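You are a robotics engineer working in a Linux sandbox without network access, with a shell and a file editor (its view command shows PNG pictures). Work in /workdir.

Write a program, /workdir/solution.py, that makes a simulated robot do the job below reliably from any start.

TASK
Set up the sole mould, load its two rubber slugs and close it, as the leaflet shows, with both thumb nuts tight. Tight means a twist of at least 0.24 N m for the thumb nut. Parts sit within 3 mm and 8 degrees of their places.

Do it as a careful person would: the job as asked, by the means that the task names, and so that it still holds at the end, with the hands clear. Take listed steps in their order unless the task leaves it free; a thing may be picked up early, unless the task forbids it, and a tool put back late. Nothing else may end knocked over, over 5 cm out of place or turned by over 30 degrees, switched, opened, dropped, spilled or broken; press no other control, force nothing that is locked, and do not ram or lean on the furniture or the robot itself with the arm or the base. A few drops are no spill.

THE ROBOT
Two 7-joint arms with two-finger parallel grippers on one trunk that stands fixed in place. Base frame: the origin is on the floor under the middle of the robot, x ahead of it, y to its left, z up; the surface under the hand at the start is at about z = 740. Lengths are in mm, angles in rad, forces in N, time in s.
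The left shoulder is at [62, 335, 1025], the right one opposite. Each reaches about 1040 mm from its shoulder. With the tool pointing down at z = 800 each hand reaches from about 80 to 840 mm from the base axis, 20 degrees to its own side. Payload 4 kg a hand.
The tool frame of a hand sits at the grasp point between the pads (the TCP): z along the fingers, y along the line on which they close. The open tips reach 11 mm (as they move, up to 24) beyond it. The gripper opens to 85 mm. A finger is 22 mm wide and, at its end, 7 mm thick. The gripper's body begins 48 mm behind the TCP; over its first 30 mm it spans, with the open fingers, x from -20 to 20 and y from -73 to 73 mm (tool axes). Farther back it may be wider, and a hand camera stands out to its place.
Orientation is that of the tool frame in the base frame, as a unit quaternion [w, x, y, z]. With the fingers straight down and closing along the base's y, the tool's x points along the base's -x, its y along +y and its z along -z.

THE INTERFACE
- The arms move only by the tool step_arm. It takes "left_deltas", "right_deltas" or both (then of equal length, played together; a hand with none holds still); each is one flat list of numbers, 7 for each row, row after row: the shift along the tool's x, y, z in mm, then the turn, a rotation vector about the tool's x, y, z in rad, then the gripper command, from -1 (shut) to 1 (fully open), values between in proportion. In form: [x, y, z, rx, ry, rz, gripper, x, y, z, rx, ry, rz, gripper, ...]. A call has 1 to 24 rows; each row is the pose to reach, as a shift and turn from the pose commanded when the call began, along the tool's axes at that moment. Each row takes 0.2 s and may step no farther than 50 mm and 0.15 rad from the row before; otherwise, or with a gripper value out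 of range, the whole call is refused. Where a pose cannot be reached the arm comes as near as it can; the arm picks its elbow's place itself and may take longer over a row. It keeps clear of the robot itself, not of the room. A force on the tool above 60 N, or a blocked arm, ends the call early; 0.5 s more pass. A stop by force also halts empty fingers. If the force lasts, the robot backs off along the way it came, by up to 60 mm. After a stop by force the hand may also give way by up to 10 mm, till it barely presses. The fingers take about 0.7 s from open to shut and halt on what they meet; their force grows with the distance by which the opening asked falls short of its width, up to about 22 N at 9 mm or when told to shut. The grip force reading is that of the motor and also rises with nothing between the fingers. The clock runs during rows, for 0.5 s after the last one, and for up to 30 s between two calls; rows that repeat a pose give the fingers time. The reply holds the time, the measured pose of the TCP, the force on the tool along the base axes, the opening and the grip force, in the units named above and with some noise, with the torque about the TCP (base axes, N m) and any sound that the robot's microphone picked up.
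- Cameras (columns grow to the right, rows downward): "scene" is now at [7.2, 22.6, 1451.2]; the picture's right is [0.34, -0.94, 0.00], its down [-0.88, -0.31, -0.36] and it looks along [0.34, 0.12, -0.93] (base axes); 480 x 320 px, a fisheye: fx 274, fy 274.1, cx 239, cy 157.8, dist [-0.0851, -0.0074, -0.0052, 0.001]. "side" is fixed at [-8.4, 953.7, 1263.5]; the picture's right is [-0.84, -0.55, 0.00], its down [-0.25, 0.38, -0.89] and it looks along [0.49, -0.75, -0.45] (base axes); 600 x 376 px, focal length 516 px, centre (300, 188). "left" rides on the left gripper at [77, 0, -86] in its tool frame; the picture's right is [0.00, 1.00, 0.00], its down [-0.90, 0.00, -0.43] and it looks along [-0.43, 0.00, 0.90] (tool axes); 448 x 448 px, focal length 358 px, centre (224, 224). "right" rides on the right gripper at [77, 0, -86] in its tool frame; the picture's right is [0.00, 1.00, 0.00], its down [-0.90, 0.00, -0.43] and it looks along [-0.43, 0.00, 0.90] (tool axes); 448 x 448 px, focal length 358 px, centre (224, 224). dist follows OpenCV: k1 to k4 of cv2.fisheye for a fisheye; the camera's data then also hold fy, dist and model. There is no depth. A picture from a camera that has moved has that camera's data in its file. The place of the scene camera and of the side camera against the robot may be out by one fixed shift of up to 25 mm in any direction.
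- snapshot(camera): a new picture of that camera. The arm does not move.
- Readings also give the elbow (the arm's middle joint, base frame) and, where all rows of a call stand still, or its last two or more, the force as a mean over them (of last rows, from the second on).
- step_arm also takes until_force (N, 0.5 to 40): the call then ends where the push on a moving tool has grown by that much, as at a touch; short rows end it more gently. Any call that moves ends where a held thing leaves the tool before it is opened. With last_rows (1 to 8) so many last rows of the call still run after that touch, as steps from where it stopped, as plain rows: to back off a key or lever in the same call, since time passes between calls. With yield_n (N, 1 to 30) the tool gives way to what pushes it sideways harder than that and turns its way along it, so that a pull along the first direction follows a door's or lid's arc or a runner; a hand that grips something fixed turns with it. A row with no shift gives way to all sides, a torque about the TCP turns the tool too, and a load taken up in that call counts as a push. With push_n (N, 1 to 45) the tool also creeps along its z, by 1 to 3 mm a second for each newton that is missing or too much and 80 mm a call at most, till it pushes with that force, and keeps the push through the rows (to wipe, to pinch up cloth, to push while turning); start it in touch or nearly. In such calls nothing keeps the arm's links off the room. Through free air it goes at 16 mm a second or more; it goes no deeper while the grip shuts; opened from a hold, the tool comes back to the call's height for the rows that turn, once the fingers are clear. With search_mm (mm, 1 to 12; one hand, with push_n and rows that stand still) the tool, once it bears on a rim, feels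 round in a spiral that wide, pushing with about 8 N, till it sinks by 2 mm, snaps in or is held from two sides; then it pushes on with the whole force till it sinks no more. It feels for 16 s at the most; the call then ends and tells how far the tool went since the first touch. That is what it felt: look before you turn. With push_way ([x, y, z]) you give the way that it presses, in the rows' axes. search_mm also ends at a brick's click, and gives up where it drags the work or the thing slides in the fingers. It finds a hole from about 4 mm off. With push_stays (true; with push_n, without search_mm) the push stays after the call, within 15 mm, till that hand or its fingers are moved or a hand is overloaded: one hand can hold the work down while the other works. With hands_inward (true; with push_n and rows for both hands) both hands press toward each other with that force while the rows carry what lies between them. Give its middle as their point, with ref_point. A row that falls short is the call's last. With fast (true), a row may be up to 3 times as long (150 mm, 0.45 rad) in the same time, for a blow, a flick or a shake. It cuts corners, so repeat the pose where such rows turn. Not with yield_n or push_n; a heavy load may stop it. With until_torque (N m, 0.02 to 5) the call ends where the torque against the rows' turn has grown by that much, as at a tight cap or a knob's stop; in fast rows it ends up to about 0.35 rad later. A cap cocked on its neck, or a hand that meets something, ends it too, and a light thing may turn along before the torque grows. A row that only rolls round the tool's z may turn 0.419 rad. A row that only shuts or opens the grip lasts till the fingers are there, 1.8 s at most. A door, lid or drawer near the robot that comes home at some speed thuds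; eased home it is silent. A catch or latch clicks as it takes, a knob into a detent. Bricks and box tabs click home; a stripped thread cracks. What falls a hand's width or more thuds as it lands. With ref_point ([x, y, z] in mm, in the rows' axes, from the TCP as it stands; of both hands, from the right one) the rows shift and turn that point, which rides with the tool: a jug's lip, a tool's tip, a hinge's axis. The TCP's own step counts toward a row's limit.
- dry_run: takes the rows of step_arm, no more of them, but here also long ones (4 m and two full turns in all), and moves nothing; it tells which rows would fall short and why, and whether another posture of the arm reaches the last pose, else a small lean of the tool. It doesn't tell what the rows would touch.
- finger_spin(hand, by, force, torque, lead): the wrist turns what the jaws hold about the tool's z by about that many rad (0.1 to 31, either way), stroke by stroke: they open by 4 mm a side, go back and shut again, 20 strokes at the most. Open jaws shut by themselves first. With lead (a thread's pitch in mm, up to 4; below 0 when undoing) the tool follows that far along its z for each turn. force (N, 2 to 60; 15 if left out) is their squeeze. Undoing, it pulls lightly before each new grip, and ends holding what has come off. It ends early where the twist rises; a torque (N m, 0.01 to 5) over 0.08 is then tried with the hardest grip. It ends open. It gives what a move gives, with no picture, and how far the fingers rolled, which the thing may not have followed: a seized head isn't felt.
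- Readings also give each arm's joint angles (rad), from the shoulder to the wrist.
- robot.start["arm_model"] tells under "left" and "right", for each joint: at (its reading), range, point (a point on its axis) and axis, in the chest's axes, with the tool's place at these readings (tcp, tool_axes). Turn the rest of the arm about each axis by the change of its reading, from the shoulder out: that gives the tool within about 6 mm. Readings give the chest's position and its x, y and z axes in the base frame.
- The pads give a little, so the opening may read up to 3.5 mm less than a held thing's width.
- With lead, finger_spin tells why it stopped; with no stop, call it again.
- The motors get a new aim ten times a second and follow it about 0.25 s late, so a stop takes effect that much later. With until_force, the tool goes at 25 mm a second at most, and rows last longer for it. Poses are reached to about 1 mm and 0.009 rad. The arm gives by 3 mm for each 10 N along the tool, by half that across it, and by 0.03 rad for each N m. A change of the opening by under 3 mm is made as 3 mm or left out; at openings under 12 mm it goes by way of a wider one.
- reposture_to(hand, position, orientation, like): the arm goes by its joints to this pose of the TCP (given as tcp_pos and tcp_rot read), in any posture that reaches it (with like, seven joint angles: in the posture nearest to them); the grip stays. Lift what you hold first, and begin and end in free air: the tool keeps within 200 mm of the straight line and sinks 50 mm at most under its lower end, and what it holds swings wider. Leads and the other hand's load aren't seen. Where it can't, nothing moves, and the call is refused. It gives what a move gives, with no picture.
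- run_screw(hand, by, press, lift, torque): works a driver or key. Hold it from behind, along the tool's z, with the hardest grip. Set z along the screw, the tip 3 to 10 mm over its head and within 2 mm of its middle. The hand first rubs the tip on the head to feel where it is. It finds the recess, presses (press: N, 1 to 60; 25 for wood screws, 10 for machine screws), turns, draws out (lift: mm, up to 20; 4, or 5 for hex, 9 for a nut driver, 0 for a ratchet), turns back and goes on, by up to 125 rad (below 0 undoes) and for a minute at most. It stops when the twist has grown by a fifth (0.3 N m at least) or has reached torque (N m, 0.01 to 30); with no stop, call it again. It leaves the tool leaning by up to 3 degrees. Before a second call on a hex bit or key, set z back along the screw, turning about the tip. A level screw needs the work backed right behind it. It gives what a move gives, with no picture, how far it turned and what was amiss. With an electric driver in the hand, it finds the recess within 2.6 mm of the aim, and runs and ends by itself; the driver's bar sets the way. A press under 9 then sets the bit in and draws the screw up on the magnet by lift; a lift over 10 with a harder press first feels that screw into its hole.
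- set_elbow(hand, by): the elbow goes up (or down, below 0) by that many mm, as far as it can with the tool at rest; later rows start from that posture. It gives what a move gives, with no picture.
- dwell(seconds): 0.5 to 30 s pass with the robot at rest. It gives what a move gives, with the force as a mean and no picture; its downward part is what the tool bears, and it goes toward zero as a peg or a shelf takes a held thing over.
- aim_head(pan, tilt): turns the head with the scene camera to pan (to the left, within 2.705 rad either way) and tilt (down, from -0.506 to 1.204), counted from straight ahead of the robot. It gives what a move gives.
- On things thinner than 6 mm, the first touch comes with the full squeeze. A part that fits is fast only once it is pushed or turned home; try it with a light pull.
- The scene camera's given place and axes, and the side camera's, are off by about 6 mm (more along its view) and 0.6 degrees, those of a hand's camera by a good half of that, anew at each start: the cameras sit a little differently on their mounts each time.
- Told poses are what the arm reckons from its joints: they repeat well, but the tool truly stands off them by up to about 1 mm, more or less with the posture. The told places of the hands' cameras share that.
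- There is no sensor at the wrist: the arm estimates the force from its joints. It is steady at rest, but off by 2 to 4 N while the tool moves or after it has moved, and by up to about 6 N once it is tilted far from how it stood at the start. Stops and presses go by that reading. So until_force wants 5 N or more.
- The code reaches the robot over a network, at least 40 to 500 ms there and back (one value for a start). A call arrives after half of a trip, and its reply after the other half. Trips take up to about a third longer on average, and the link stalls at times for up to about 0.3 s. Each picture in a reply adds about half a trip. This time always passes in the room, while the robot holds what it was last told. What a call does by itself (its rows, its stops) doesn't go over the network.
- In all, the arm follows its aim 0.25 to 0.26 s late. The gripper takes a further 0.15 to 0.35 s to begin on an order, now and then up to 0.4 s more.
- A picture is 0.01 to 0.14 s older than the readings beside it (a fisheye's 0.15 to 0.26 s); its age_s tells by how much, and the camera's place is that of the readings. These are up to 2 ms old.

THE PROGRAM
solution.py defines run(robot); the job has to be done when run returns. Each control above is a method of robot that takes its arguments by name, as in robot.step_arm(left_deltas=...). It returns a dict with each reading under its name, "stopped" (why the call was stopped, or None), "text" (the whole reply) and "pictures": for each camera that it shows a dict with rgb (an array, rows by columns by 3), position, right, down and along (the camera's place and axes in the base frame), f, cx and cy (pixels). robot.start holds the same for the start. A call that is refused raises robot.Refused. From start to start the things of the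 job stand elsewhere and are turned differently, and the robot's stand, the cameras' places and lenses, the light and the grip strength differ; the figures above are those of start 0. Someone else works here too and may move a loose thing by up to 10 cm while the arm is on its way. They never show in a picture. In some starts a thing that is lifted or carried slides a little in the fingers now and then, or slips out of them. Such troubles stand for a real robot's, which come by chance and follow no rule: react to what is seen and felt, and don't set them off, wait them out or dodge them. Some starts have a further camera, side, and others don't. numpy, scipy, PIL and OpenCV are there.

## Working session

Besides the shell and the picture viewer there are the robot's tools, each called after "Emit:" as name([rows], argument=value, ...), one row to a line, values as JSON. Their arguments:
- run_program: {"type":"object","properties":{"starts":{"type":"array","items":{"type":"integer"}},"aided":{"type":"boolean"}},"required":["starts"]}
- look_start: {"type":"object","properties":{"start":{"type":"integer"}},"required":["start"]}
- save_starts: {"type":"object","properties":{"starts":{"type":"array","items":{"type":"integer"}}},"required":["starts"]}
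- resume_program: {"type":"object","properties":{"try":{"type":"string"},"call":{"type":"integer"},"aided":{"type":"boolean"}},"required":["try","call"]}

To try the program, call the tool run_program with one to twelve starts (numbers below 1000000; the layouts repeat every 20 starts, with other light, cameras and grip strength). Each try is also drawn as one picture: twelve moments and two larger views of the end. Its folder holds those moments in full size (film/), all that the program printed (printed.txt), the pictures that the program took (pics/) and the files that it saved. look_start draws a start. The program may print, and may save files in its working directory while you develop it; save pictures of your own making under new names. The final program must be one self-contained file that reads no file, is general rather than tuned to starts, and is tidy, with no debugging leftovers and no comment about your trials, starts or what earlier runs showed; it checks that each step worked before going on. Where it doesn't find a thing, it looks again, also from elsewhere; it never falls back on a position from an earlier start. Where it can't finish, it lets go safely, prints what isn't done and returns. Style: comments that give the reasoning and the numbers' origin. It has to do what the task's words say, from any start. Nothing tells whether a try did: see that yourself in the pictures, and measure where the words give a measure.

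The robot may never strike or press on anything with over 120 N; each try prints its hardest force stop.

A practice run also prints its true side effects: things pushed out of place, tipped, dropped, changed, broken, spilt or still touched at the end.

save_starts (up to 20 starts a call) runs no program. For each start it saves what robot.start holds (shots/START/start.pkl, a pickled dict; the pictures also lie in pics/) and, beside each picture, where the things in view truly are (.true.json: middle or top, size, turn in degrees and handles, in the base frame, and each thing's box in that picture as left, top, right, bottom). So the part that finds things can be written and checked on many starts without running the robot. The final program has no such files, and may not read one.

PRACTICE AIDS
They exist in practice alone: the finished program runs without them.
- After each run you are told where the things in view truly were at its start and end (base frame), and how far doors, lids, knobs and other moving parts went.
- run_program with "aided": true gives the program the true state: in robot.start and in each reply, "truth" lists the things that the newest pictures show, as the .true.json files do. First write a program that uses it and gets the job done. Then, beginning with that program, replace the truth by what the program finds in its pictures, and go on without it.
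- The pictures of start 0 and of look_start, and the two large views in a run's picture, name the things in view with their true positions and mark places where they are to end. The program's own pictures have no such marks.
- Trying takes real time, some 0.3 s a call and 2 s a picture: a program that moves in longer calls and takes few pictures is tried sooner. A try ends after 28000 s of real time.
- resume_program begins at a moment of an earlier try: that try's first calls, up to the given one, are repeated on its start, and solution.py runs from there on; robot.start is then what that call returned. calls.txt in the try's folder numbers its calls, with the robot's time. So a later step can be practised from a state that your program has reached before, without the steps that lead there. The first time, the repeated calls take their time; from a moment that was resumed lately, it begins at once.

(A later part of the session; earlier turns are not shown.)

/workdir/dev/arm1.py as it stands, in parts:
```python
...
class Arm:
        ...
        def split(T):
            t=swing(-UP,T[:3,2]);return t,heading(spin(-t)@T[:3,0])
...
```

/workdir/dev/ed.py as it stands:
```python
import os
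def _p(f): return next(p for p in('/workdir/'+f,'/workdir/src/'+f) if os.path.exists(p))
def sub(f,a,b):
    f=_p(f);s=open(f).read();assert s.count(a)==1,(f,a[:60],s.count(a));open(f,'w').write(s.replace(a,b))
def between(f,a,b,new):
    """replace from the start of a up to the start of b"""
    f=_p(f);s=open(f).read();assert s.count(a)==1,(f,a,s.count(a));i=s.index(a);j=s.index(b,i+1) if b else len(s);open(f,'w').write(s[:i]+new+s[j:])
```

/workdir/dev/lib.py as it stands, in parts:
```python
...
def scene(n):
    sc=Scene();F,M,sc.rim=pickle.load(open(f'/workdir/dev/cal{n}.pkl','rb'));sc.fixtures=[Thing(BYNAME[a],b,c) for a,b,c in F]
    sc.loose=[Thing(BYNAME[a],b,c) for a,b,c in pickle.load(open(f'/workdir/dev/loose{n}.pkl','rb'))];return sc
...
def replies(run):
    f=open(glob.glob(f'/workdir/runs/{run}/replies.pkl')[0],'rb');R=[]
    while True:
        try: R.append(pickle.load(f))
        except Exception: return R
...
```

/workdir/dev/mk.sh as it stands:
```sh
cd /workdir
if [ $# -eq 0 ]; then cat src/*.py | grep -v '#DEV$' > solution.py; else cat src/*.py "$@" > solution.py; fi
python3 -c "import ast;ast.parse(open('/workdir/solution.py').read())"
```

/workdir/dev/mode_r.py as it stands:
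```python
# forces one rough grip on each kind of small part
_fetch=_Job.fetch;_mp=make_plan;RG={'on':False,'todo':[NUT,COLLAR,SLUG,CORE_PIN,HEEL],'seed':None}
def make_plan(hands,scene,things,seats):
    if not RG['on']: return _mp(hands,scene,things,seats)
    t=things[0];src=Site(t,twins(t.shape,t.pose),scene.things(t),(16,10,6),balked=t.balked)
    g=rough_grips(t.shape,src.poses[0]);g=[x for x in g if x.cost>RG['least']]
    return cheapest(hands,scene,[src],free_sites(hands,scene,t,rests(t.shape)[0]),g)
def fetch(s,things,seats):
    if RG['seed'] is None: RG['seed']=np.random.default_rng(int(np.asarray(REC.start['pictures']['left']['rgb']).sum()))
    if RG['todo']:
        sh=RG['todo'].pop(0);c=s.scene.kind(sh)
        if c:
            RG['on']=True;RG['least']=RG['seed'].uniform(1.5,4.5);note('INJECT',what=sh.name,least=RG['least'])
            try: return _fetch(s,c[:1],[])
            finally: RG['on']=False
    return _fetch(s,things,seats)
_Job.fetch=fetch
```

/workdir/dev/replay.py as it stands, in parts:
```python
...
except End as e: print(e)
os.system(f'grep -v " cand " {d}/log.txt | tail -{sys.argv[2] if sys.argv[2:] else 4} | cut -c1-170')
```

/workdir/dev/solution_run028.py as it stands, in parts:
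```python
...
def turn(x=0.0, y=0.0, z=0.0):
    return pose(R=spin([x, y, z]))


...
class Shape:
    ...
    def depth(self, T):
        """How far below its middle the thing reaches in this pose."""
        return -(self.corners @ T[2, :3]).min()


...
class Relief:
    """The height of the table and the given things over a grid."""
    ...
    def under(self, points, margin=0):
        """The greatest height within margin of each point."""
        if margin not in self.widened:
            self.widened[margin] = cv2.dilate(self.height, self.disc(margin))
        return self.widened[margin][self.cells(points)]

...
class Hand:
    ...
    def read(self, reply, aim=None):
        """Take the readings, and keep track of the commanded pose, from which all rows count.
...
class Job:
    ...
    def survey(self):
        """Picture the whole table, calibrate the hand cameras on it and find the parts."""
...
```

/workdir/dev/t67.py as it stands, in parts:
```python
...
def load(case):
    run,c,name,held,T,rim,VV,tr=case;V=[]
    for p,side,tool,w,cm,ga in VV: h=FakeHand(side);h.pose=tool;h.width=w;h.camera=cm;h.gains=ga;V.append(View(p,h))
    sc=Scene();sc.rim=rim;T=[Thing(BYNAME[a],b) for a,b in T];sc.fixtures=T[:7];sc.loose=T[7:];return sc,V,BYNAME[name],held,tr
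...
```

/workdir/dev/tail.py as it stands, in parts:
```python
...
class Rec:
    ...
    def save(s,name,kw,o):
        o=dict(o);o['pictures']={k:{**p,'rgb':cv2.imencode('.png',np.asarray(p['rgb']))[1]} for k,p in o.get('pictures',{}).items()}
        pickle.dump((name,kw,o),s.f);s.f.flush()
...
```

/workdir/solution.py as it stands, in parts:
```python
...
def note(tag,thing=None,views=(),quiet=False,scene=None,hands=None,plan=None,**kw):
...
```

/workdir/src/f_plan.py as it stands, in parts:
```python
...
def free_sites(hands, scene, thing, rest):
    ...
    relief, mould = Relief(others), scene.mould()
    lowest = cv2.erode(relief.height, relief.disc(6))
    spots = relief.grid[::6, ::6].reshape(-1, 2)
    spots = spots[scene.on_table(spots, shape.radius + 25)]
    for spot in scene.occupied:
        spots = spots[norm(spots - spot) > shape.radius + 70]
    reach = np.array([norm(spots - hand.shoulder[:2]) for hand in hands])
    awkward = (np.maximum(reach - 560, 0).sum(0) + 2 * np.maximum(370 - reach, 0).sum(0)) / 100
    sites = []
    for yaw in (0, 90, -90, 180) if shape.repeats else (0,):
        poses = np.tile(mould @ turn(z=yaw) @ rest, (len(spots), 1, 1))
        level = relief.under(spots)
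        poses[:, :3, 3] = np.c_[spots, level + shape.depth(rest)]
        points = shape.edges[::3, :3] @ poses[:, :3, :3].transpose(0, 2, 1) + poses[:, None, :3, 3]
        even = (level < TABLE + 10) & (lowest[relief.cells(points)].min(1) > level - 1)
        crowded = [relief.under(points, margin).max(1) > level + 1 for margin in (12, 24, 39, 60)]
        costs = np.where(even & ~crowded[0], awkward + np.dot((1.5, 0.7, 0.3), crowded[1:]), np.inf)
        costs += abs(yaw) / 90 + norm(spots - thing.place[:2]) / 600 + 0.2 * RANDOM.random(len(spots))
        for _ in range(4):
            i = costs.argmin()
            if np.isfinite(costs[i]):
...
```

```bash
cd /workdir && grep -n "^def settle" -A 42 src/*.py | cut -d- -f3- | cut -c1-130; sed -n 160,182p src/g_job.py | cut -c1-130
```

```text
src/d_scene.py:179:def settle_pin(views, guess, ground):
    """A random search, ever closer round the best spots so far."""
    spots = np.r_[guess[:2, 3], heading(guess[:3, 2])][None]
    for spread in (4, 2, 1, 0.5):
        parents = spots[RANDOM.integers(len(spots), size=600)]
        spots = np.vstack([spots, parents + RANDOM.normal(size=(600, 3)) * (1, 1, 2) * spread])
        values = streaks(views, lay_pins(ground, spots))
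        spots = spots[np.argsort(-values)[:12]]
    T = lay_pins(ground, spots[:1])[0]
    # With what little outline there is, a pin adds up to over 0.86; lettering or a strip of mat stays under 0.8.
    outline = refine(GUIDE_PIN, views, T, stiffness((1, 1, 0.5, 1, 1, 1)), scale=2.2)[1]
    return Thing(GUIDE_PIN, T, 0.58 * (values.max() + outline))


def guesses(shape, rest, views, relief, free):
    """Likely poses on the free cells of a relief: where a map of the thing's colour fits its plan."""
    if shape is GUIDE_PIN and on_side(rest):
        return fallen_pins(views, relief, free)
    skin = apply(rest, shape.skin[shape.skin[:, 3:] @ rest[2, :3] > 0.7, :3])
    level = relief.floor() + shape.depth(rest)
    period = 180 if on_side(rest) else shape.repeats
    reach = max(norm(skin[:, :2]).max(), 1)
    colour = "streak" if shape is GUIDE_PIN else shape.colour
    colour = free * colour_map(colour, views, np.dstack([relief.grid, level + skin[:, 2].mean()]))
    best, yaws = np.zeros((2, *level.shape), np.float32)
    half = int(reach / relief.step) + 4
    for yaw in np.arange(0, max(period, 1), np.clip(400 / reach, 4, 30)):
        inside = np.zeros((2 * half + 1,) * 2, np.float32)
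        inside[tuple((np.rint(apply(turn(z=yaw), skin)[:, :2] / relief.step).astype(int) + half).T)] = 1
        inside = cv2.morphologyEx(inside, cv2.MORPH_CLOSE, relief.disc(shape.step * 0.6))
        beside = cv2.dilate(inside, relief.disc(10)) - cv2.dilate(inside, relief.disc(4))
        values = cv2.filter2D(colour, -1, inside / inside.sum() - 0.7 * beside / beside.sum())
        yaws[values > best], best = yaw, np.maximum(best, values)
    return [shift(*relief.grid[cell], level[cell]) @ turn(z=yaws[cell]) @ rest
            for cell in peaks(best, relief.disc(np.clip(reach / 2, 6, 20)), 4 if shape.repeats else 10)]


def tumbled(shape, views, held, others):
    """Likely poses of a half or the lid that fell from about the pose held, and may be propped up anyhow.

    A random search, in which each pose is let down until it touches and is rated by its outline.
    """
    ground = Relief(others, around(held[:3, 3], 320), 2)

src/d_scene.py:274:def settle(shape, views, guess, others):
    """Search round a rough pose for a thing that rests on the table or on the others.

    Height and lean show poorly in a picture, but a thing must have support:
    it lies flat on one of the levels under it or leans across a step.
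    """
    ground = Relief(others, around(guess[:3, 3], shape.radius + 45), 1.5)
    if shape is GUIDE_PIN and on_side(guess):
        return settle_pin(views, guess, ground)
    points = np.vstack([shape.edges[:, :3], shape.skin[:, :3]])
    flat, n, slack = levelled(guess), 24 if shape.repeats == 0 else 80, 2 + shape.radius / 15
    near = norm(ground.grid - guess[:2, 3]) < shape.radius + 4
    found = []

    def seeds_round(T, count, tilt):
        seeds = scatter(T, count, (slack, slack, 0, tilt, tilt, 6))
        if shape.repeats == 360 or (on_side(flat) and shape is NUT):
            seeds[1::2] = seeds[1::2] @ turn(*180 * flat[2, :3])  # end for end
        return seeds

    levels, cells = np.unique(np.r_[ground.floor()[near], ground.height[near]].round(1), return_counts=True)
    for level in levels[cells > 0.08 * cells.sum()]:
        seeds = seeds_round(raised(flat, level + shape.depth(flat) - flat[2, 3]), n, 0)
        T, *ratings = refine(shape, views, best_of(shape, views, seeds, FLAT), FLAT)
        # It needs its middle over the level and nothing higher under it.
        sunk = 0 if in_hole(shape, T, others) else np.percentile(ground.under(apply(T, points)), 85) - level
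        fault = max(sunk, level - ground.under(T[:3, 3], int(shape.radius / 4) + 1))
        found.append(Thing(shape, T, score(*ratings) + 0.04 - 0.02 * max(fault, 0)))
    if np.ptp(ground.height[near]) > 2:
        seeds = np.r_[seeds_round(guess, n, 3), seeds_round(flat, 4 * n, 6 if shape.radius > 60 else 22)]
        seeds[1:, 2, 3] -= ground.headroom(seeds[1:], points, 0)
        T, *ratings = refine(shape, views, best_of(shape, views, seeds, FREE), FREE)
        placed = apply(T, points)
        air = placed[:, 2] - ground.under(placed, 2)
        feet = cv2.convexHull(placed[air < max(air.min(), 0) + 3.5, :2].astype(np.float32))
        toppling = -cv2.pointPolygonTest(feet, tuple(T[:2, 3]), True)
        # A large part may have a pin or a stud standing close beside it, or in one of its holes.
        core, share = apply(T, 0.85 * points), 95 if shape.radius > 60 else 100
        sunk = 0 if in_hole(shape, T, others) else np.percentile(ground.under(core) - core[:, 2], share)
        found.append(Thing(shape, T, score(*ratings) - 0.02 * max(air.min() - 1, 2 * sunk - 2, toppling / 2 - 1, 0)))
    return max(found, key=lambda thing: thing.score)


            self.audit_due = True
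            raise Trouble("the mould is not where it was")
        return last @ pose(-BASE.origin)

    def sight_load(self, hand, view, level=None):
        """Update where the load sits in the fingers; level is the height of its middle, if that is known."""
        shape, axes = hand.load.shape, view.tool[:3, :3]
        expected = view.tool @ hand.load.pose
        if level is not None:
            expected = raised(expected, level - expected[2, 3])
        fits = []
        # Held firm, it is where it was taken. If it has slid, then only along the pads.
        for give, n in (((0.7, 0.3, 0.5, 0.4, 0.8, 1.5), 12), ((3, 0.3, 3, 0.5, 7, 1.5), 100)):
            known, seeds = stiffness(give, axes), scatter(expected, n, give, axes)
            if level is not None:
                known[2, 2], seeds[:, 2, 3] = 1 / 0.15 ** 2, level
            fits.append(refine(shape, [view], best_of(shape, [view], seeds, known, seeds[[0] * n]), known, expected))
        (firm, firm_outline, _), (slid, slid_outline, _) = fits
        T = slid if slid_outline > firm_outline + 0.1 else firm
        note('load', Thing(shape, T, max(firm_outline, slid_outline)), views=[view], rated=[f[1] for f in fits], off=(offsets(T[No
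        hand.load.pose = inv(view.tool) @ T
        view.draw(shape.solids, T, 1.0)
```

```bash
cd /workdir && python3 - <<'E'
exec(open('dev/ed.py').read())
sub('src/f_plan.py','''    sites = []
    for yaw in (0, 90, -90, 180) if shape.repeats else (0,):
        poses = np.tile(mould @ turn(z=yaw) @ rest, (len(spots), 1, 1))
        level = relief.under(spots)
''','''    level, sites = Relief(scene.fixtures).under(spots), []  # the table or a mat, never the top of a flat part
    for yaw in (0, 90, -90, 180) if shape.repeats else (0,):
        poses = np.tile(mould @ turn(z=yaw) @ rest, (len(spots), 1, 1))
''')
E
sh dev/mk.sh dev/tail.py dev/mode_r.py; sed -i 's/tail -{sys/tail -{sys/' dev/replay.py; cat > dev/t_free.py <<'E'
# free sites must never lie on a loose thing: checks on the surveyed scene of a run
import sys,os,pickle,cv2,runpy,tempfile,numpy as np
R=[];f=open(f'/workdir/runs/{sys.argv[1]}/replies.pkl','rb')
for _ in range(90): R.append(pickle.load(f))
for _,_,o in R:
    for p in o.get('pictures',{}).values(): p['rgb']=cv2.imdecode(p['rgb'],1)
class Robot:
    start=R[0][2];i=0
    class Refused(Exception): pass
    def __getattr__(s,name):
        def call(**kw):
            s.i+=1;return R[s.i][2]
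        return call
G={};exec(open(sys.argv[2]).read(),G)
j=G['Job'](Robot());j.survey();sc=j.scene;bad=n=0
fix=G['Relief'](sc.fixtures)
for t in sc.loose:
    for k in range(3):
        ss=G['free_sites'](j.hands,sc,t,np.eye(4));n+=len(ss)
        if not ss and not k: print('none',t.shape.name)
        for s in ss:
            T=s.poses[0];bad+=T[2,3]-t.shape.depth(np.eye(4))>fix.under(T[:3,3])+1
print(sys.argv[1:], n,'sites',bad,'on a part')
E
sh dev/mk.sh; (python3 dev/t_free.py 032_start268 solution.py & python3 dev/t_free.py 032_start268 dev/solution_run028.py & python3 dev/t_free.py 032_start266 solution.py & wait); nproc
```

```text
['032_start266', 'solution.py'] 456 sites 0 on a part
['032_start268', 'solution.py'] 456 sites 0 on a part
['032_start268', 'dev/solution_run028.py'] 456 sites 36 on a part
2
```

```bash
cd /workdir; sh dev/mk.sh; python3 dev/unused.py; awk 'length>120' solution.py | wc -l; grep -c "DEV\|note(" solution.py; wc -l solution.py; cp solution.py dev/solution_run033.py
```

```text
unused def run
undefined []
0
0
2267 solution.py
```

Emit:
run_program(starts=[1020,1021,1022,1023,1024,1025,1026,1027,1028,1029])

```text
start 1020: the program ran to its end; ended at 1757 s after 584 calls; force stops 0; side effects: none; picture: runs/033_start1020/film.png
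truly, at the start (base frame, mm): guide pin middle [575.0, 26.0, 778.0], turned -90.0 degrees; guide pin middle [575.0, -38.0, 778.0], turned -90.0 degrees; guide pin middle [575.0, -102.0, 778.0], turned -90.0 degrees; guide pin middle [575.0, -166.0, 778.0], turned -90.0 degrees; core pin middle [315.0, 152.0, 752.0], turned 12.0 degrees; core pin middle [443.0, -261.0, 752.0], turned 88.0 degrees; core pin middle [520.0, -102.0, 761.0], turned -90.0 degrees; core pin middle [503.0, -166.0, 761.0], turned 116.0 degrees; heel tread plate middle [447.0, 15.0, 754.0], turned -90.0 degrees; size insert middle [383.0, -36.0, 754.0], turned 167.0 degrees; toe tread plate middle [448.0, -153.0, 754.0], turned -90.0 degrees; rubber slug middle [325.0, 196.0, 747.0], turned -110.0 degrees; rubber slug middle [356.0, 138.0, 747.0], turned -167.0 degrees; red cavity half middle [328.0, 447.0, 762.0], turned -90.0 degrees; silver cavity half middle [412.0, 496.0, 762.0], turned -89.0 degrees; mould lid middle [524.0, 498.0, 778.0], turned -89.0 degrees
truly, at the end (base frame, mm): guide pin middle [530.0, 294.0, 777.0], turned -95.0 degrees; guide pin middle [450.0, 146.0, 777.0], turned -90.0 degrees; guide pin middle [530.0, 147.0, 777.0], turned -78.0 degrees; guide pin middle [450.0, 294.0, 777.0], turned -130.0 degrees; core pin middle [490.0, 199.0, 776.0], turned 5.0 degrees; core pin middle [490.0, 287.0, 776.0], turned 77.0 degrees; core pin middle [490.0, 243.0, 776.0], turned -93.0 degrees; core pin middle [495.0, 155.0, 776.0], turned 109.0 degrees; heel tread plate middle [489.0, 266.0, 769.0], turned -90.0 degrees; size insert middle [490.0, 221.0, 769.0], turned -90.0 degrees; toe tread plate middle [491.0, 175.0, 769.0], turned -90.0 degrees; rubber slug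 middle [490.0, 264.0, 781.0], turned -112.0 degrees; rubber slug middle [491.0, 177.0, 781.0], turned -171.0 degrees; red cavity half middle [463.0, 220.0, 777.0], turned -90.0 degrees; silver cavity half middle [517.0, 220.0, 777.0], turned -90.0 degrees; mould lid middle [490.0, 220.0, 812.0], turned -90.0 degrees
The mould is loaded and closed, and both thumb nuts are tight.

start 1021: the program ran to its end; ended at 1502 s after 582 calls; force stops 0; side effects: none; picture: runs/033_start1021/film.png
truly, at the start (base frame, mm): guide pin middle [575.0, 76.0, 778.0], turned -90.0 degrees; guide pin middle [575.0, 12.0, 778.0], turned -90.0 degrees; guide pin middle [575.0, -52.0, 778.0], turned -90.0 degrees; guide pin middle [575.0, -116.0, 778.0], turned -90.0 degrees; core pin middle [302.0, 72.0, 761.0], turned -88.0 degrees; core pin middle [759.0, 0.0, 752.0], turned 171.0 degrees; core pin middle [520.0, -52.0, 761.0], turned -90.0 degrees; core pin middle [520.0, -116.0, 761.0], turned -90.0 degrees; heel tread plate middle [364.0, 62.0, 754.0], turned 12.0 degrees; size insert middle [460.0, 35.0, 754.0], turned 30.0 degrees; toe tread plate middle [448.0, -103.0, 754.0], turned -90.0 degrees; rubber slug middle [602.0, 210.0, 747.0], turned -8.0 degrees; rubber slug middle [372.0, 197.0, 747.0], turned -1.0 degrees; red cavity half middle [367.0, 604.0, 762.0], turned 97.0 degrees; silver cavity half middle [445.0, 557.0, 762.0], turned -91.0 degrees; mould lid middle [558.0, 555.0, 778.0], turned -91.0 degrees
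truly, at the end (base frame, mm): guide pin middle [530.0, 344.0, 777.0], turned -88.0 degrees; guide pin middle [530.0, 196.0, 777.0], turned -92.0 degrees; guide pin middle [450.0, 196.0, 777.0], turned -91.0 degrees; guide pin middle [450.0, 344.0, 777.0], turned -83.0 degrees; core pin middle [494.0, 205.0, 776.0], turned -74.0 degrees; heel tread plate middle [490.0, 315.0, 769.0], turned -90.0 degrees; size insert middle [489.0, 270.0, 769.0], turned -90.0 degrees; toe tread plate middle [490.0, 225.0, 769.0], turned -90.0 degrees; rubber slug middle [489.0, 313.0, 781.0], turned -58.0 degrees; rubber slug middle [491.0, 228.0, 781.0], turned 6.0 degrees; red cavity half middle [463.0, 270.0, 777.0], turned -90.0 degrees; silver cavity half middle [517.0, 270.0, 777.0], turned -90.0 degrees; mould lid middle [490.0, 271.0, 812.0], turned -90.0 degrees; clamp collar middle [489.0, 376.0, 803.0], turned 86.0 degrees; clamp collar middle [489.0, 165.0, 803.0], turned 130.0 degrees; thumb nut middle [490.0, 164.0, 816.0], turned -90.0 degrees
the slug is not where it was; trying again
The mould is loaded and closed, and both thumb nuts are tight.

start 1022: the program ran to its end; ended at 1677 s after 566 calls; force stops 0; side effects: none; picture: runs/033_start1022/film.png
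truly, at the start (base frame, mm): guide pin middle [525.0, 26.0, 778.0], turned -90.0 degrees; guide pin middle [525.0, -38.0, 778.0], turned -90.0 degrees; guide pin middle [525.0, -102.0, 778.0], turned -90.0 degrees; guide pin middle [525.0, -166.0, 778.0], turned -90.0 degrees; core pin middle [534.0, 150.0, 752.0], turned -76.0 degrees; core pin middle [227.0, 29.0, 752.0], turned 92.0 degrees; core pin middle [470.0, -102.0, 761.0], turned -90.0 degrees; core pin middle [470.0, -166.0, 761.0], turned -90.0 degrees; heel tread plate middle [397.0, 15.0, 754.0], turned -90.0 degrees; size insert middle [398.0, -67.0, 754.0], turned -90.0 degrees; toe tread plate middle [398.0, -153.0, 754.0], turned -90.0 degrees; rubber slug middle [261.0, 223.0, 747.0], turned -23.0 degrees; rubber slug middle [311.0, 180.0, 747.0], turned -85.0 degrees; red cavity half middle [274.0, 406.0, 762.0], turned -100.0 degrees; silver cavity half middle [362.0, 512.0, 762.0], turned -92.0 degrees; mould lid middle [494.0, 586.0, 777.0], turned -87.0 degrees
truly, at the end (base frame, mm): guide pin middle [400.0, 146.0, 777.0], turned -101.0 degrees; guide pin middle [480.0, 146.0, 777.0], turned -96.0 degrees; guide pin middle [480.0, 294.0, 777.0], turned -105.0 degrees; guide pin middle [400.0, 294.0, 777.0], turned -90.0 degrees; core pin middle [440.0, 199.0, 776.0], turned -78.0 degrees; core pin middle [440.0, 285.0, 776.0], turned 86.0 degrees; core pin middle [440.0, 241.0, 776.0], turned -93.0 degrees; core pin middle [446.0, 155.0, 776.0], turned -123.0 degrees; heel tread plate middle [440.0, 265.0, 769.0], turned -90.0 degrees; size insert middle [439.0, 220.0, 769.0], turned -90.0 degrees; toe tread plate middle [441.0, 175.0, 769.0], turned -90.0 degrees; rubber slug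 middle [440.0, 265.0, 781.0], turned -55.0 degrees; rubber slug middle [440.0, 177.0, 781.0], turned -89.0 degrees; red cavity half middle [413.0, 220.0, 777.0], turned -90.0 degrees; silver cavity half middle [466.0, 220.0, 777.0], turned -90.0 degrees; mould lid middle [440.0, 219.0, 812.0], turned -90.0 degrees
The mould is loaded and closed, and both thumb nuts are tight.

start 1023: the program ran to its end; ended at 1540 s after 627 calls; force stops 0; side effects: none; picture: runs/033_start1023/film.png
truly, at the start (base frame, mm): guide pin middle [575.0, -124.0, 778.0], turned -90.0 degrees; guide pin middle [575.0, -188.0, 778.0], turned -90.0 degrees; guide pin middle [575.0, -252.0, 778.0], turned -90.0 degrees; guide pin middle [575.0, -316.0, 778.0], turned -90.0 degrees; core pin middle [588.0, 36.0, 752.0], turned -86.0 degrees; core pin middle [520.0, -379.0, 752.0], turned -150.0 degrees; core pin middle [499.0, -291.0, 761.0], turned -47.0 degrees; core pin middle [520.0, -316.0, 761.0], turned -90.0 degrees; heel tread plate middle [448.0, -135.0, 754.0], turned -90.0 degrees; size insert middle [448.0, -217.0, 754.0], turned -90.0 degrees; toe tread plate middle [448.0, -303.0, 754.0], turned -90.0 degrees; rubber slug middle [588.0, -23.0, 747.0], turned -168.0 degrees; rubber slug middle [328.0, -271.0, 756.0], turned -23.0 degrees; red cavity half middle [324.0, 357.0, 762.0], turned -91.0 degrees; silver cavity half middle [409.0, 355.0, 762.0], turned -91.0 degrees; mould lid middle [556.0, 430.0, 777.0], turned -116.0 degrees
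truly, at the end (base frame, mm): guide pin middle [450.0, 144.0, 777.0], turned -101.0 degrees; guide pin middle [450.0, -4.0, 777.0], turned -101.0 degrees; guide pin middle [530.0, 144.0, 777.0], turned -100.0 degrees; guide pin middle [530.0, -4.0, 777.0], turned -103.0 degrees; core pin middle [495.0, 6.0, 776.0], turned -116.0 degrees; core pin middle [491.0, 137.0, 776.0], turned 2.0 degrees; core pin middle [491.0, 93.0, 776.0], turned -49.0 degrees; core pin middle [491.0, 49.0, 776.0], turned -85.0 degrees; heel tread plate middle [490.0, 116.0, 769.0], turned -90.0 degrees; size insert middle [490.0, 71.0, 769.0], turned -90.0 degrees; toe tread plate middle [491.0, 25.0, 769.0], turned -90.0 degrees; rubber slug middle [490.0, 113.0, 781.0], turned 149.0 degrees; rubber slug middle [490.0, 27.0, 781.0], turned -17.0 degrees; red cavity half middle [463.0, 70.0, 777.0], turned -90.0 degrees; silver cavity half middle [517.0, 70.0, 777.0], turned -90.0 degrees; mould lid middle [490.0, 71.0, 812.0], turned -90.0 degrees
the core pin left the fingers; trying again
The mould is loaded and closed, and both thumb nuts are tight.

start 1024: the program ran to its end; ended at 1554 s after 586 calls; force stops 0; side effects: none; picture: runs/033_start1024/film.png
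truly, at the start (base frame, mm): guide pin middle [575.0, -74.0, 778.0], turned -90.0 degrees; guide pin middle [575.0, -138.0, 778.0], turned -90.0 degrees; guide pin middle [575.0, -202.0, 778.0], turned -90.0 degrees; guide pin middle [575.0, -266.0, 778.0], turned -90.0 degrees; core pin middle [761.0, -279.0, 752.0], turned -151.0 degrees; core pin middle [376.0, -287.0, 761.0], turned -96.0 degrees; core pin middle [540.0, -202.0, 761.0], turned -94.0 degrees; core pin middle [520.0, -266.0, 761.0], turned -90.0 degrees; heel tread plate middle [345.0, 168.0, 745.0], turned -76.0 degrees; size insert middle [435.0, -108.0, 754.0], turned 47.0 degrees; toe tread plate middle [448.0, -253.0, 754.0], turned -90.0 degrees; rubber slug middle [291.0, 52.0, 747.0], turned 130.0 degrees; rubber slug middle [360.0, -217.0, 756.0], turned -150.0 degrees; red cavity half middle [352.0, 484.0, 762.0], turned -91.0 degrees; silver cavity half middle [430.0, 396.0, 762.0], turned -89.0 degrees; mould lid middle [542.0, 399.0, 778.0], turned -89.0 degrees
truly, at the end (base frame, mm): guide pin middle [530.0, 46.0, 777.0], turned -79.0 degrees; guide pin middle [450.0, 194.0, 777.0], turned -99.0 degrees; guide pin middle [530.0, 194.0, 777.0], turned -101.0 degrees; guide pin middle [450.0, 46.0, 777.0], turned -81.0 degrees; core pin middle [495.0, 56.0, 776.0], turned -58.0 degrees; core pin middle [490.0, 100.0, 776.0], turned -87.0 degrees; heel tread plate middle [489.0, 166.0, 769.0], turned -90.0 degrees; size insert middle [489.0, 121.0, 769.0], turned -90.0 degrees; toe tread plate middle [490.0, 76.0, 769.0], turned -90.0 degrees; rubber slug middle [490.0, 77.0, 781.0], turned 167.0 degrees; rubber slug middle [490.0, 163.0, 781.0], turned -154.0 degrees;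 red cavity half middle [463.0, 120.0, 777.0], turned -90.0 degrees; silver cavity half middle [517.0, 121.0, 777.0], turned -90.0 degrees; mould lid middle [489.0, 120.0, 812.0], turned -90.0 degrees; clamp collar middle [490.0, 15.0, 803.0], turned -163.0 degrees; clamp collar middle [490.0, 227.0, 803.0], turned -156.0 degrees
The mould is loaded and closed, and both thumb nuts are tight.

start 1025: the program ran to its end; ended at 1465 s after 574 calls; force stops 0; side effects: none; picture: runs/033_start1025/film.png
truly, at the start (base frame, mm): guide pin middle [525.0, -124.0, 778.0], turned -90.0 degrees; guide pin middle [525.0, -188.0, 778.0], turned -90.0 degrees; guide pin middle [525.0, -252.0, 778.0], turned -90.0 degrees; guide pin middle [525.0, -316.0, 778.0], turned -90.0 degrees; core pin middle [540.0, -26.0, 752.0], turned -114.0 degrees; core pin middle [275.0, -182.0, 761.0], turned 170.0 degrees; core pin middle [489.0, -303.0, 761.0], turned 34.0 degrees; core pin middle [451.0, -321.0, 761.0], turned 167.0 degrees; heel tread plate middle [297.0, 157.0, 745.0], turned 47.0 degrees; size insert middle [398.0, -217.0, 754.0], turned -90.0 degrees; toe tread plate middle [371.0, -296.0, 754.0], turned -33.0 degrees; rubber slug middle [257.0, -265.0, 756.0], turned 53.0 degrees; rubber slug middle [534.0, 69.0, 747.0], turned -1.0 degrees; red cavity half middle [273.0, 317.0, 762.0], turned 80.0 degrees; silver cavity half middle [375.0, 360.0, 762.0], turned -90.0 degrees; mould lid middle [488.0, 360.0, 778.0], turned -90.0 degrees
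truly, at the end (base frame, mm): guide pin middle [480.0, -4.0, 777.0], turned -79.0 degrees; guide pin middle [400.0, 144.0, 777.0], turned -93.0 degrees; guide pin middle [480.0, 144.0, 777.0], turned -88.0 degrees; guide pin middle [400.0, -4.0, 777.0], turned -79.0 degrees; core pin middle [440.0, 92.0, 776.0], turned -112.0 degrees; core pin middle [440.0, 136.0, 776.0], turned 165.0 degrees; core pin middle [445.0, 4.0, 776.0], turned 71.0 degrees; core pin middle [440.0, 49.0, 776.0], turned 161.0 degrees; heel tread plate middle [440.0, 115.0, 769.0], turned -90.0 degrees; size insert middle [439.0, 70.0, 769.0], turned -90.0 degrees; toe tread plate middle [441.0, 24.0, 769.0], turned -90.0 degrees; rubber slug middle [441.0, 26.0, 781.0], turned 28.0 degrees; rubber slug middle [440.0, 114.0, 781.0], turned 52.0 degrees; red cavity half middle [413.0, 70.0, 777.0], turned -90.0 degrees; silver cavity half middle [467.0, 69.0, 777.0], turned -90.0 degrees; mould lid middle [439.0, 70.0, 812.0], turned -90.0 degrees
The mould is loaded and closed, and both thumb nuts are tight.

start 1026: the program ran to its end; ended at 1636 s after 618 calls; force stops 0; side effects: none; picture: runs/033_start1026/film.png
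truly, at the start (base frame, mm): guide pin middle [575.0, 76.0, 778.0], turned -90.0 degrees; guide pin middle [575.0, 12.0, 778.0], turned -90.0 degrees; guide pin middle [575.0, -52.0, 778.0], turned -90.0 degrees; guide pin middle [575.0, -116.0, 778.0], turned -90.0 degrees; core pin middle [362.0, -18.0, 761.0], turned -16.0 degrees; core pin middle [697.0, -207.0, 752.0], turned -120.0 degrees; core pin middle [520.0, -52.0, 761.0], turned -90.0 degrees; core pin middle [520.0, -116.0, 761.0], turned -90.0 degrees; heel tread plate middle [725.0, -95.0, 745.0], turned -95.0 degrees; size insert middle [468.0, -20.0, 754.0], turned -66.0 degrees; toe tread plate middle [448.0, -103.0, 754.0], turned -90.0 degrees; rubber slug middle [351.0, 297.0, 747.0], turned -46.0 degrees; rubber slug middle [478.0, -208.0, 747.0], turned -43.0 degrees; red cavity half middle [356.0, 539.0, 762.0], turned -87.0 degrees; silver cavity half middle [439.0, 559.0, 762.0], turned -86.0 degrees; mould lid middle [589.0, 611.0, 776.0], turned 90.0 degrees
truly, at the end (base frame, mm): guide pin middle [530.0, 344.0, 777.0], turned -92.0 degrees; guide pin middle [530.0, 196.0, 777.0], turned -90.0 degrees; guide pin middle [450.0, 196.0, 777.0], turned -84.0 degrees; guide pin middle [450.0, 344.0, 777.0], turned -93.0 degrees; core pin middle [490.0, 292.0, 776.0], turned -13.0 degrees; core pin middle [490.0, 336.0, 776.0], turned -119.0 degrees; core pin middle [489.0, 249.0, 776.0], turned -94.0 degrees; heel tread plate middle [490.0, 315.0, 769.0], turned -90.0 degrees; size insert middle [489.0, 270.0, 769.0], turned -89.0 degrees; toe tread plate middle [490.0, 225.0, 769.0], turned -89.0 degrees; rubber slug middle [490.0, 226.0, 781.0], turned -68.0 degrees; rubber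 slug middle [491.0, 314.0, 781.0], turned -44.0 degrees; red cavity half middle [464.0, 270.0, 777.0], turned -90.0 degrees; silver cavity half middle [517.0, 270.0, 777.0], turned -90.0 degrees; mould lid middle [490.0, 270.0, 812.0], turned 90.0 degrees; clamp collar middle [490.0, 377.0, 803.0], turned -155.0 degrees
the core pin left the fingers; trying again
The mould is loaded and closed, and both thumb nuts are tight.

start 1027: the program ran to its end; ended at 1507 s after 603 calls; force stops 0; side effects: none; picture: runs/033_start1027/film.png
truly, at the start (base frame, mm): guide pin middle [625.0, -24.0, 778.0], turned -90.0 degrees; guide pin middle [625.0, -88.0, 778.0], turned -90.0 degrees; guide pin middle [625.0, -152.0, 778.0], turned -90.0 degrees; guide pin middle [625.0, -216.0, 778.0], turned -90.0 degrees; core pin middle [651.0, 167.0, 752.0], turned -38.0 degrees; core pin middle [438.0, 123.0, 752.0], turned 150.0 degrees; core pin middle [570.0, -152.0, 761.0], turned -90.0 degrees; core pin middle [570.0, -216.0, 761.0], turned -90.0 degrees; heel tread plate middle [415.0, -81.0, 754.0], turned 111.0 degrees; size insert middle [521.0, -128.0, 754.0], turned -117.0 degrees; toe tread plate middle [498.0, -203.0, 754.0], turned -90.0 degrees; rubber slug middle [424.0, -244.0, 756.0], turned -127.0 degrees; rubber slug middle [764.0, -210.0, 747.0], turned -37.0 degrees; red cavity half middle [345.0, 533.0, 761.0], turned -87.0 degrees; silver cavity half middle [467.0, 489.0, 762.0], turned 84.0 degrees; mould lid middle [648.0, 503.0, 775.0], turned -2.0 degrees
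truly, at the end (base frame, mm): guide pin middle [500.0, 244.0, 777.0], turned -105.0 degrees; guide pin middle [500.0, 97.0, 777.0], turned -82.0 degrees; guide pin middle [580.0, 96.0, 777.0], turned -94.0 degrees; guide pin middle [580.0, 244.0, 777.0], turned -93.0 degrees; core pin middle [540.0, 193.0, 776.0], turned -45.0 degrees; core pin middle [545.0, 105.0, 776.0], turned 146.0 degrees; heel tread plate middle [540.0, 215.0, 769.0], turned -90.0 degrees; size insert middle [540.0, 170.0, 769.0], turned -90.0 degrees; toe tread plate middle [540.0, 125.0, 769.0], turned -90.0 degrees; rubber slug middle [540.0, 128.0, 781.0], turned -132.0 degrees; rubber slug middle [540.0, 213.0, 781.0], turned -2.0 degrees; red cavity half middle [513.0, 170.0, 777.0], turned -90.0 degrees; silver cavity half middle [566.0, 169.0, 777.0], turned -90.0 degrees; mould lid middle [540.0, 170.0, 812.0], turned -90.0 degrees; clamp collar middle [540.0, 276.0, 803.0], turned 59.0 degrees; clamp collar middle [540.0, 65.0, 803.0], turned 100.0 degrees
The mould is loaded and closed, and both thumb nuts are tight.

start 1028: the program ran to its end; ended at 1481 s after 546 calls; force stops 0; side effects: none; picture: runs/033_start1028/film.png
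truly, at the start (base frame, mm): guide pin middle [525.0, -74.0, 778.0], turned -90.0 degrees; guide pin middle [525.0, -138.0, 778.0], turned -90.0 degrees; guide pin middle [525.0, -202.0, 778.0], turned -90.0 degrees; guide pin middle [525.0, -266.0, 778.0], turned -90.0 degrees; core pin middle [297.0, 172.0, 752.0], turned 33.0 degrees; core pin middle [579.0, -296.0, 752.0], turned 29.0 degrees; core pin middle [470.0, -202.0, 761.0], turned -90.0 degrees; core pin middle [470.0, -266.0, 761.0], turned -90.0 degrees; heel tread plate middle [299.0, 65.0, 745.0], turned -152.0 degrees; size insert middle [372.0, -198.0, 754.0], turned -107.0 degrees; toe tread plate middle [411.0, -288.0, 754.0], turned -72.0 degrees; rubber slug middle [317.0, 220.0, 747.0], turned 65.0 degrees; rubber slug middle [239.0, -8.0, 747.0], turned -60.0 degrees; red cavity half middle [278.0, 400.0, 762.0], turned -92.0 degrees; silver cavity half middle [363.0, 397.0, 762.0], turned -92.0 degrees; mould lid middle [476.0, 394.0, 778.0], turned -92.0 degrees
truly, at the end (base frame, mm): guide pin middle [480.0, 46.0, 777.0], turned -84.0 degrees; guide pin middle [400.0, 46.0, 777.0], turned -101.0 degrees; guide pin middle [400.0, 194.0, 777.0], turned -90.0 degrees; guide pin middle [480.0, 194.0, 777.0], turned -79.0 degrees; core pin middle [441.0, 142.0, 776.0], turned 34.0 degrees; core pin middle [440.0, 99.0, 776.0], turned 36.0 degrees; heel tread plate middle [440.0, 166.0, 769.0], turned -90.0 degrees; size insert middle [440.0, 121.0, 769.0], turned -90.0 degrees; toe tread plate middle [440.0, 75.0, 769.0], turned -90.0 degrees; rubber slug middle [441.0, 164.0, 781.0], turned 69.0 degrees; rubber slug middle [439.0, 77.0, 781.0], turned -67.0 degrees; red cavity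 half middle [413.0, 121.0, 777.0], turned -90.0 degrees; silver cavity half middle [467.0, 120.0, 777.0], turned -90.0 degrees; mould lid middle [441.0, 120.0, 812.0], turned -90.0 degrees; clamp collar middle [439.0, 14.0, 803.0], turned -141.0 degrees; thumb nut middle [440.0, 14.0, 816.0], turned -92.0 degrees
The mould is loaded and closed, and both thumb nuts are tight.

start 1029: the program ran to its end; ended at 2653 s after 1125 calls; force stops 0; side effects: none; picture: runs/033_start1029/film.png
truly, at the start (base frame, mm): guide pin middle [575.0, 26.0, 778.0], turned -90.0 degrees; guide pin middle [575.0, -38.0, 778.0], turned -90.0 degrees; guide pin middle [575.0, -102.0, 778.0], turned -90.0 degrees; guide pin middle [575.0, -166.0, 778.0], turned -90.0 degrees; core pin middle [599.0, 188.0, 752.0], turned -9.0 degrees; core pin middle [569.0, 78.0, 745.0], turned 0.0 degrees; core pin middle [520.0, -102.0, 761.0], turned -90.0 degrees; core pin middle [520.0, -166.0, 761.0], turned -90.0 degrees; heel tread plate middle [312.0, 64.0, 754.0], turned -114.0 degrees; size insert middle [461.0, -89.0, 754.0], turned -76.0 degrees; toe tread plate middle [448.0, -153.0, 754.0], turned -90.0 degrees; rubber slug middle [625.0, 128.0, 747.0], turned 83.0 degrees; rubber slug middle [354.0, 157.0, 747.0], turned 171.0 degrees; red cavity half middle [324.0, 413.0, 762.0], turned 81.0 degrees; silver cavity half middle [425.0, 510.0, 762.0], turned -90.0 degrees; mould lid middle [536.0, 591.0, 777.0], turned -80.0 degrees
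truly, at the end (base frame, mm): guide pin middle [450.0, 146.0, 777.0], turned -110.0 degrees; guide pin middle [541.0, 69.0, 745.0], turned 1.0 degrees; guide pin middle [530.0, 146.0, 777.0], turned -100.0 degrees; guide pin middle [530.0, 294.0, 777.0], turned -99.0 degrees; core pin middle [491.0, 242.0, 776.0], turned -15.0 degrees; core pin middle [491.0, 286.0, 776.0], turned 54.0 degrees; core pin middle [490.0, 200.0, 776.0], turned -89.0 degrees; core pin middle [495.0, 156.0, 776.0], turned -80.0 degrees; heel tread plate middle [490.0, 265.0, 769.0], turned -90.0 degrees; size insert middle [489.0, 220.0, 769.0], turned -90.0 degrees; toe tread plate middle [490.0, 175.0, 769.0], turned -90.0 degrees; rubber slug middle [490.0, 264.0, 781.0], turned 126.0 degrees; rubber slug middle [491.0, 177.0, 781.0], turned 169.0 degrees; red cavity half middle [324.0, 413.0, 762.0], turned 81.0 degrees; silver cavity half middle [425.0, 510.0, 762.0], turned -90.0 degrees; mould lid middle [536.0, 591.0, 777.0], turned -80.0 degrees
the core pin is hard to make out; trying again
the slug is not where it was; trying again
the guide pin left the fingers; trying again
no grip is free on the guide pin; trying again
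the fingers did not get round the guide pin; trying again
the guide pin is not where it was; trying again
the fingers did not get round the guide pin; trying again
the fingers did not get round the guide pin; trying again
the fingers did not get round the guide pin; trying again
the fingers did not get round the guide pin; trying again
the fingers did not get round the guide pin; trying again
the fingers did not get round the guide pin; trying again
a guide pin is nowhere to be seen; trying again
the fingers did not get round the guide pin; trying again
the fingers did not get round the guide pin; trying again
a guide pin is nowhere to be seen; trying again
Not done: the guide pin and the parts after it are not fitted.
```

```bash
cd /workdir; ls runs/033_start1029 | head; ls runs/033_start1029/pics | wc -l; ls runs/033_start1029/pics | sed -n '200,210p'; sed -n 330,336p runs/033_start1029/calls.txt; cat dev/pics.py | head -30
```

```text
calls.txt
film
film.png
pics
printed.txt
solution.py
634
121_left.png
130_left.json
130_left.png
137_left.json
137_left.png
144_left.json
144_left.png
146_left.json
146_left.png
153_left.json
153_left.png
330 689.1 s step_arm
331 691.7 s step_arm
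332 692.7 s step_arm
333 692.8 s snapshot
334 693.9 s step_arm
335 695.1 s step_arm
336 697.4 s step_arm
exec(open('/workdir/dev/lib.py').read())
# pics.py run from n : the first n snapshots from a call on
ims=[];lab=[]
for a in sys.argv[1:]:
    run,frm,n=a.split(':');H,V=rviews(run,int(frm)+60,int(frm))
    for v in V[:int(n)]: ims.append(cv2.resize(v.image,(330,330)));lab.append(f'{run[-3:]} {v.call}')
mont(ims,min(4,len(ims)),'/workdir/dev/o.png',labels=lab)
```

View /workdir/runs/033_start1029/film.png

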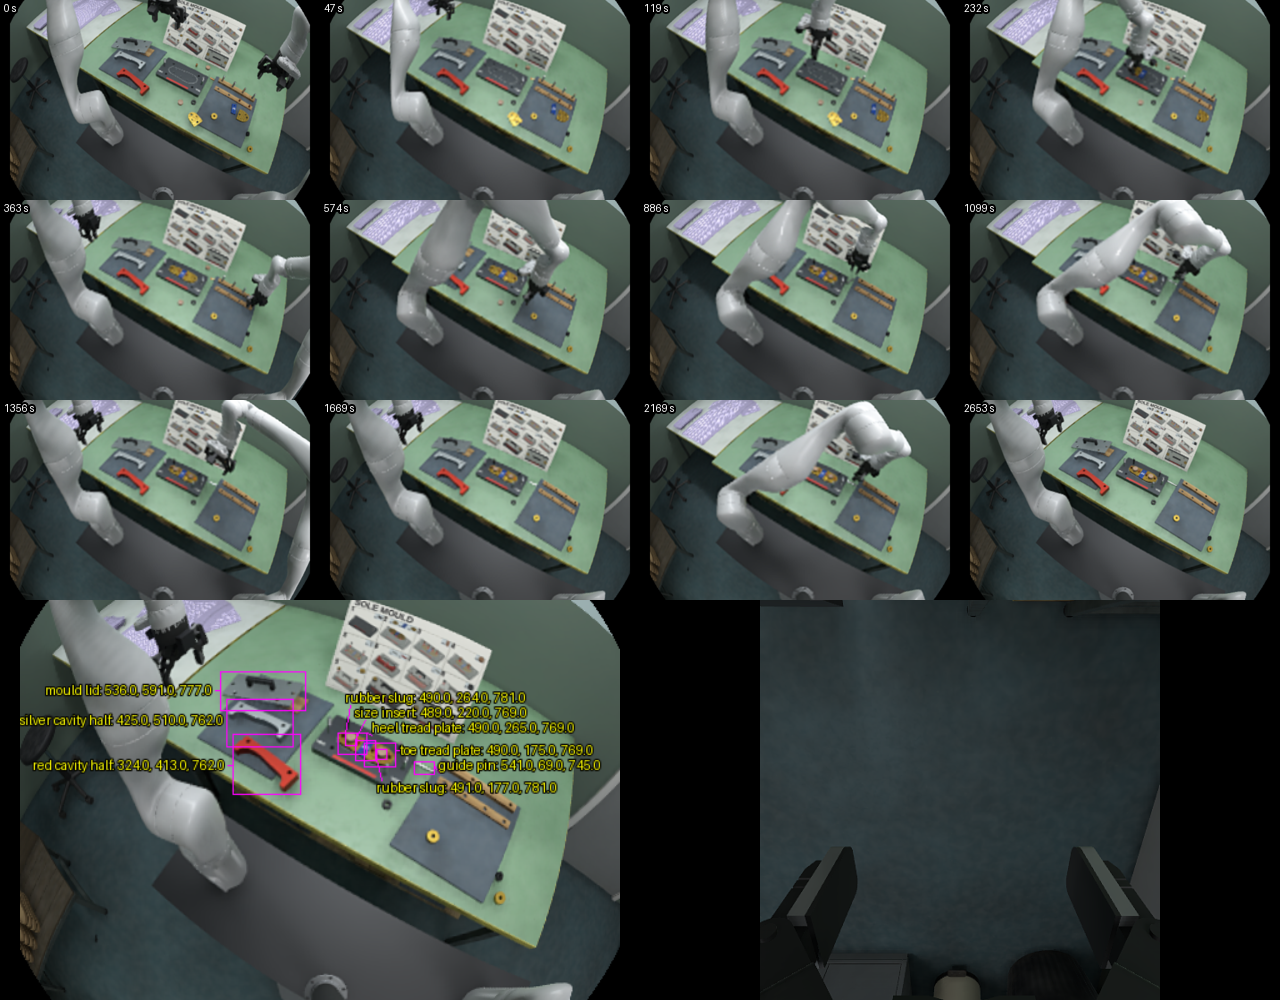

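```bash
cd /workdir && cat runs/033_start1029/printed.txt | head -5; cat runs/033_start1029/pics/153_left.json | cut -c1-500; python3 - <<'E'
import glob,json,os,numpy as np
L=[]
for f in glob.glob('runs/033_start1029/pics/*.json'):
    n=int(os.path.basename(f).split('_')[0]);j=json.load(open(f));L.append((n,os.path.basename(f)[:-5],j))
L.sort(key=lambda x:x[0])
T={int(l.split()[0]):float(l.split()[1]) for l in open('runs/033_start1029/calls.txt')}
for n,b,j in L:
    if 400<n<640:
        p=np.array(j['position']);a=np.array(j['along']);q=p+a*(745-p[2])/a[2]
        print(b,int(T.get(n,0)),p.round().astype(int).tolist(),q[:2].round().astype(int).tolist(),end=' | ')
E
```

```text
the core pin is hard to make out; trying again
the slug is not where it was; trying again
the guide pin left the fingers; trying again
no grip is free on the guide pin; trying again
the fingers did not get round the guide pin; trying again
{"position": [490.0, 103.4, 890.2], "right": [-1.0, 0.0051, -0.0019], "down": [0.0038, 0.9012, 0.4335], "along": [0.004, 0.4335, -0.9012], "f": 357.5, "cx": 224.0, "cy": 224.0, "age_s": 0.036}
404_right 831 [487, 212, 930] [442, 136] | 415_left 853 [659, -39, 958] [558, -39] | 420_left 865 [593, 36, 932] [570, -51] | 428_left 877 [618, 220, 1049] [475, 220] | 431_left 886 [456, 95, 1050] [493, 234] | 433_left 889 [649, 130, 999] [527, 132] | 436_left 893 [503, 18, 999] [536, 135] | 438_left 902 [636, 81, 924] [550, 82] | 440_left 907 [551, -4, 924] [551, 81] | 442_left 921 [615, -114, 972] [566, -101] | 444_left 925 [573, -179, 931] [573, -90] | 450_left 945 [509, 71, 917] [530, 151] | 458_left 977 [510, 70, 930] [533, 156] | 462_left 987 [615, -156, 972] [567, -168] | 464_left 988 [598, -208, 949] [577, -172] | 472_left 1010 [542, 247, 936] [533, 284] | 478_left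 1027 [542, 247, 945] [532, 287] | 484_left 1037 [637, 82, 924] [552, 81] | 486_left 1043 [552, -4, 924] [552, 82] | 489_left 1049 [619, 220, 1048] [473, 220] | 491_left 1052 [456, 95, 1049] [495, 236] | 493_left 1063 [634, 59, 923] [551, 81] | 495_left 1066 [551, 5, 887] [551, 73] | 506_left 1094 [618, 220, 1048] [474, 220] | 508_left 1096 [456, 95, 1049] [493, 235] | 510_left 1102 [633, 60, 924] [551, 82] | 512_left 1104 [551, -24, 862] [551, 87] | 516_left 1113 [618, 218, 1049] [474, 219] | 518_left 1118 [456, 96, 1049] [495, 235] | 520_left 1121 [667, 82, 999] [546, 83] | 522_left 1129 [519, -30, 1000] [553, 86] | 524_left 1136 [638, 68, 932] [549, 67] | 526_left 1137 [531, -15, 931] [553, 72] | 536_right 1163 [639, 69, 931] [551, 70] | 539_right 1170 [566, -55, 829] [547, 137] | 549_right 1195 [366, 187, 1049] [507, 224] | 551_right 1201 [491, 218, 1078] [490, 220] | 558_left 1215 [636, 88, 933] [549, 66] | 561_left 1217 [546, 106, 925] [550, 86] | 571_left 1240 [618, 220, 1049] [475, 220] | 575_left 1250 [456, 95, 1049] [495, 235] | 580_right 1258 [636, 92, 932] [550, 69] | 583_right 1265 [553, 62, 931] [551, 114] | 593_right 1287 [366, 188, 1049] [507, 224] | 595_right 1296 [491, 218, 1078] [491, 221] | 599_right 1304 [581, -44, 999] [550, 73] | 603_right 1313 [438, 99, 999] [555, 68] | 605_right 1318 [471, 111, 932] [548, 66] | 607_right 1321 [619, 112, 932] [542, 67] | 612_right 1330 [633, 68, 932] [542, 68] | 616_right 1344 [546, 60, 930] [550, 111] | 626_right 1370 [366, 186, 1049] [507, 225] | 628_right 1376 [490, 218, 1078] [491, 220] | 636_left 1395 [631, 90, 932] [545, 67] | 638_left 1396 [546, 103, 924] [547, 89] | 
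```

```bash
cd /workdir && python3 - <<'E'
from PIL import Image,ImageDraw
ns='438_left 440_left 486_left 495_left 512_left 524_left 539_right 561_left 583_right 612_right 616_right 638_left'.split()
W=400;M=Image.new('RGB',(4*W,3*W))
for i,n in enumerate(ns):
    im=Image.open(f'runs/033_start1029/pics/{n}.png').convert('RGB').resize((W,W));ImageDraw.Draw(im).text((4,4),n,fill='yellow');M.paste(im,(i%4*W,i//4*W))
M.save('dev/o.png')
E
```

```text
(no output)
```

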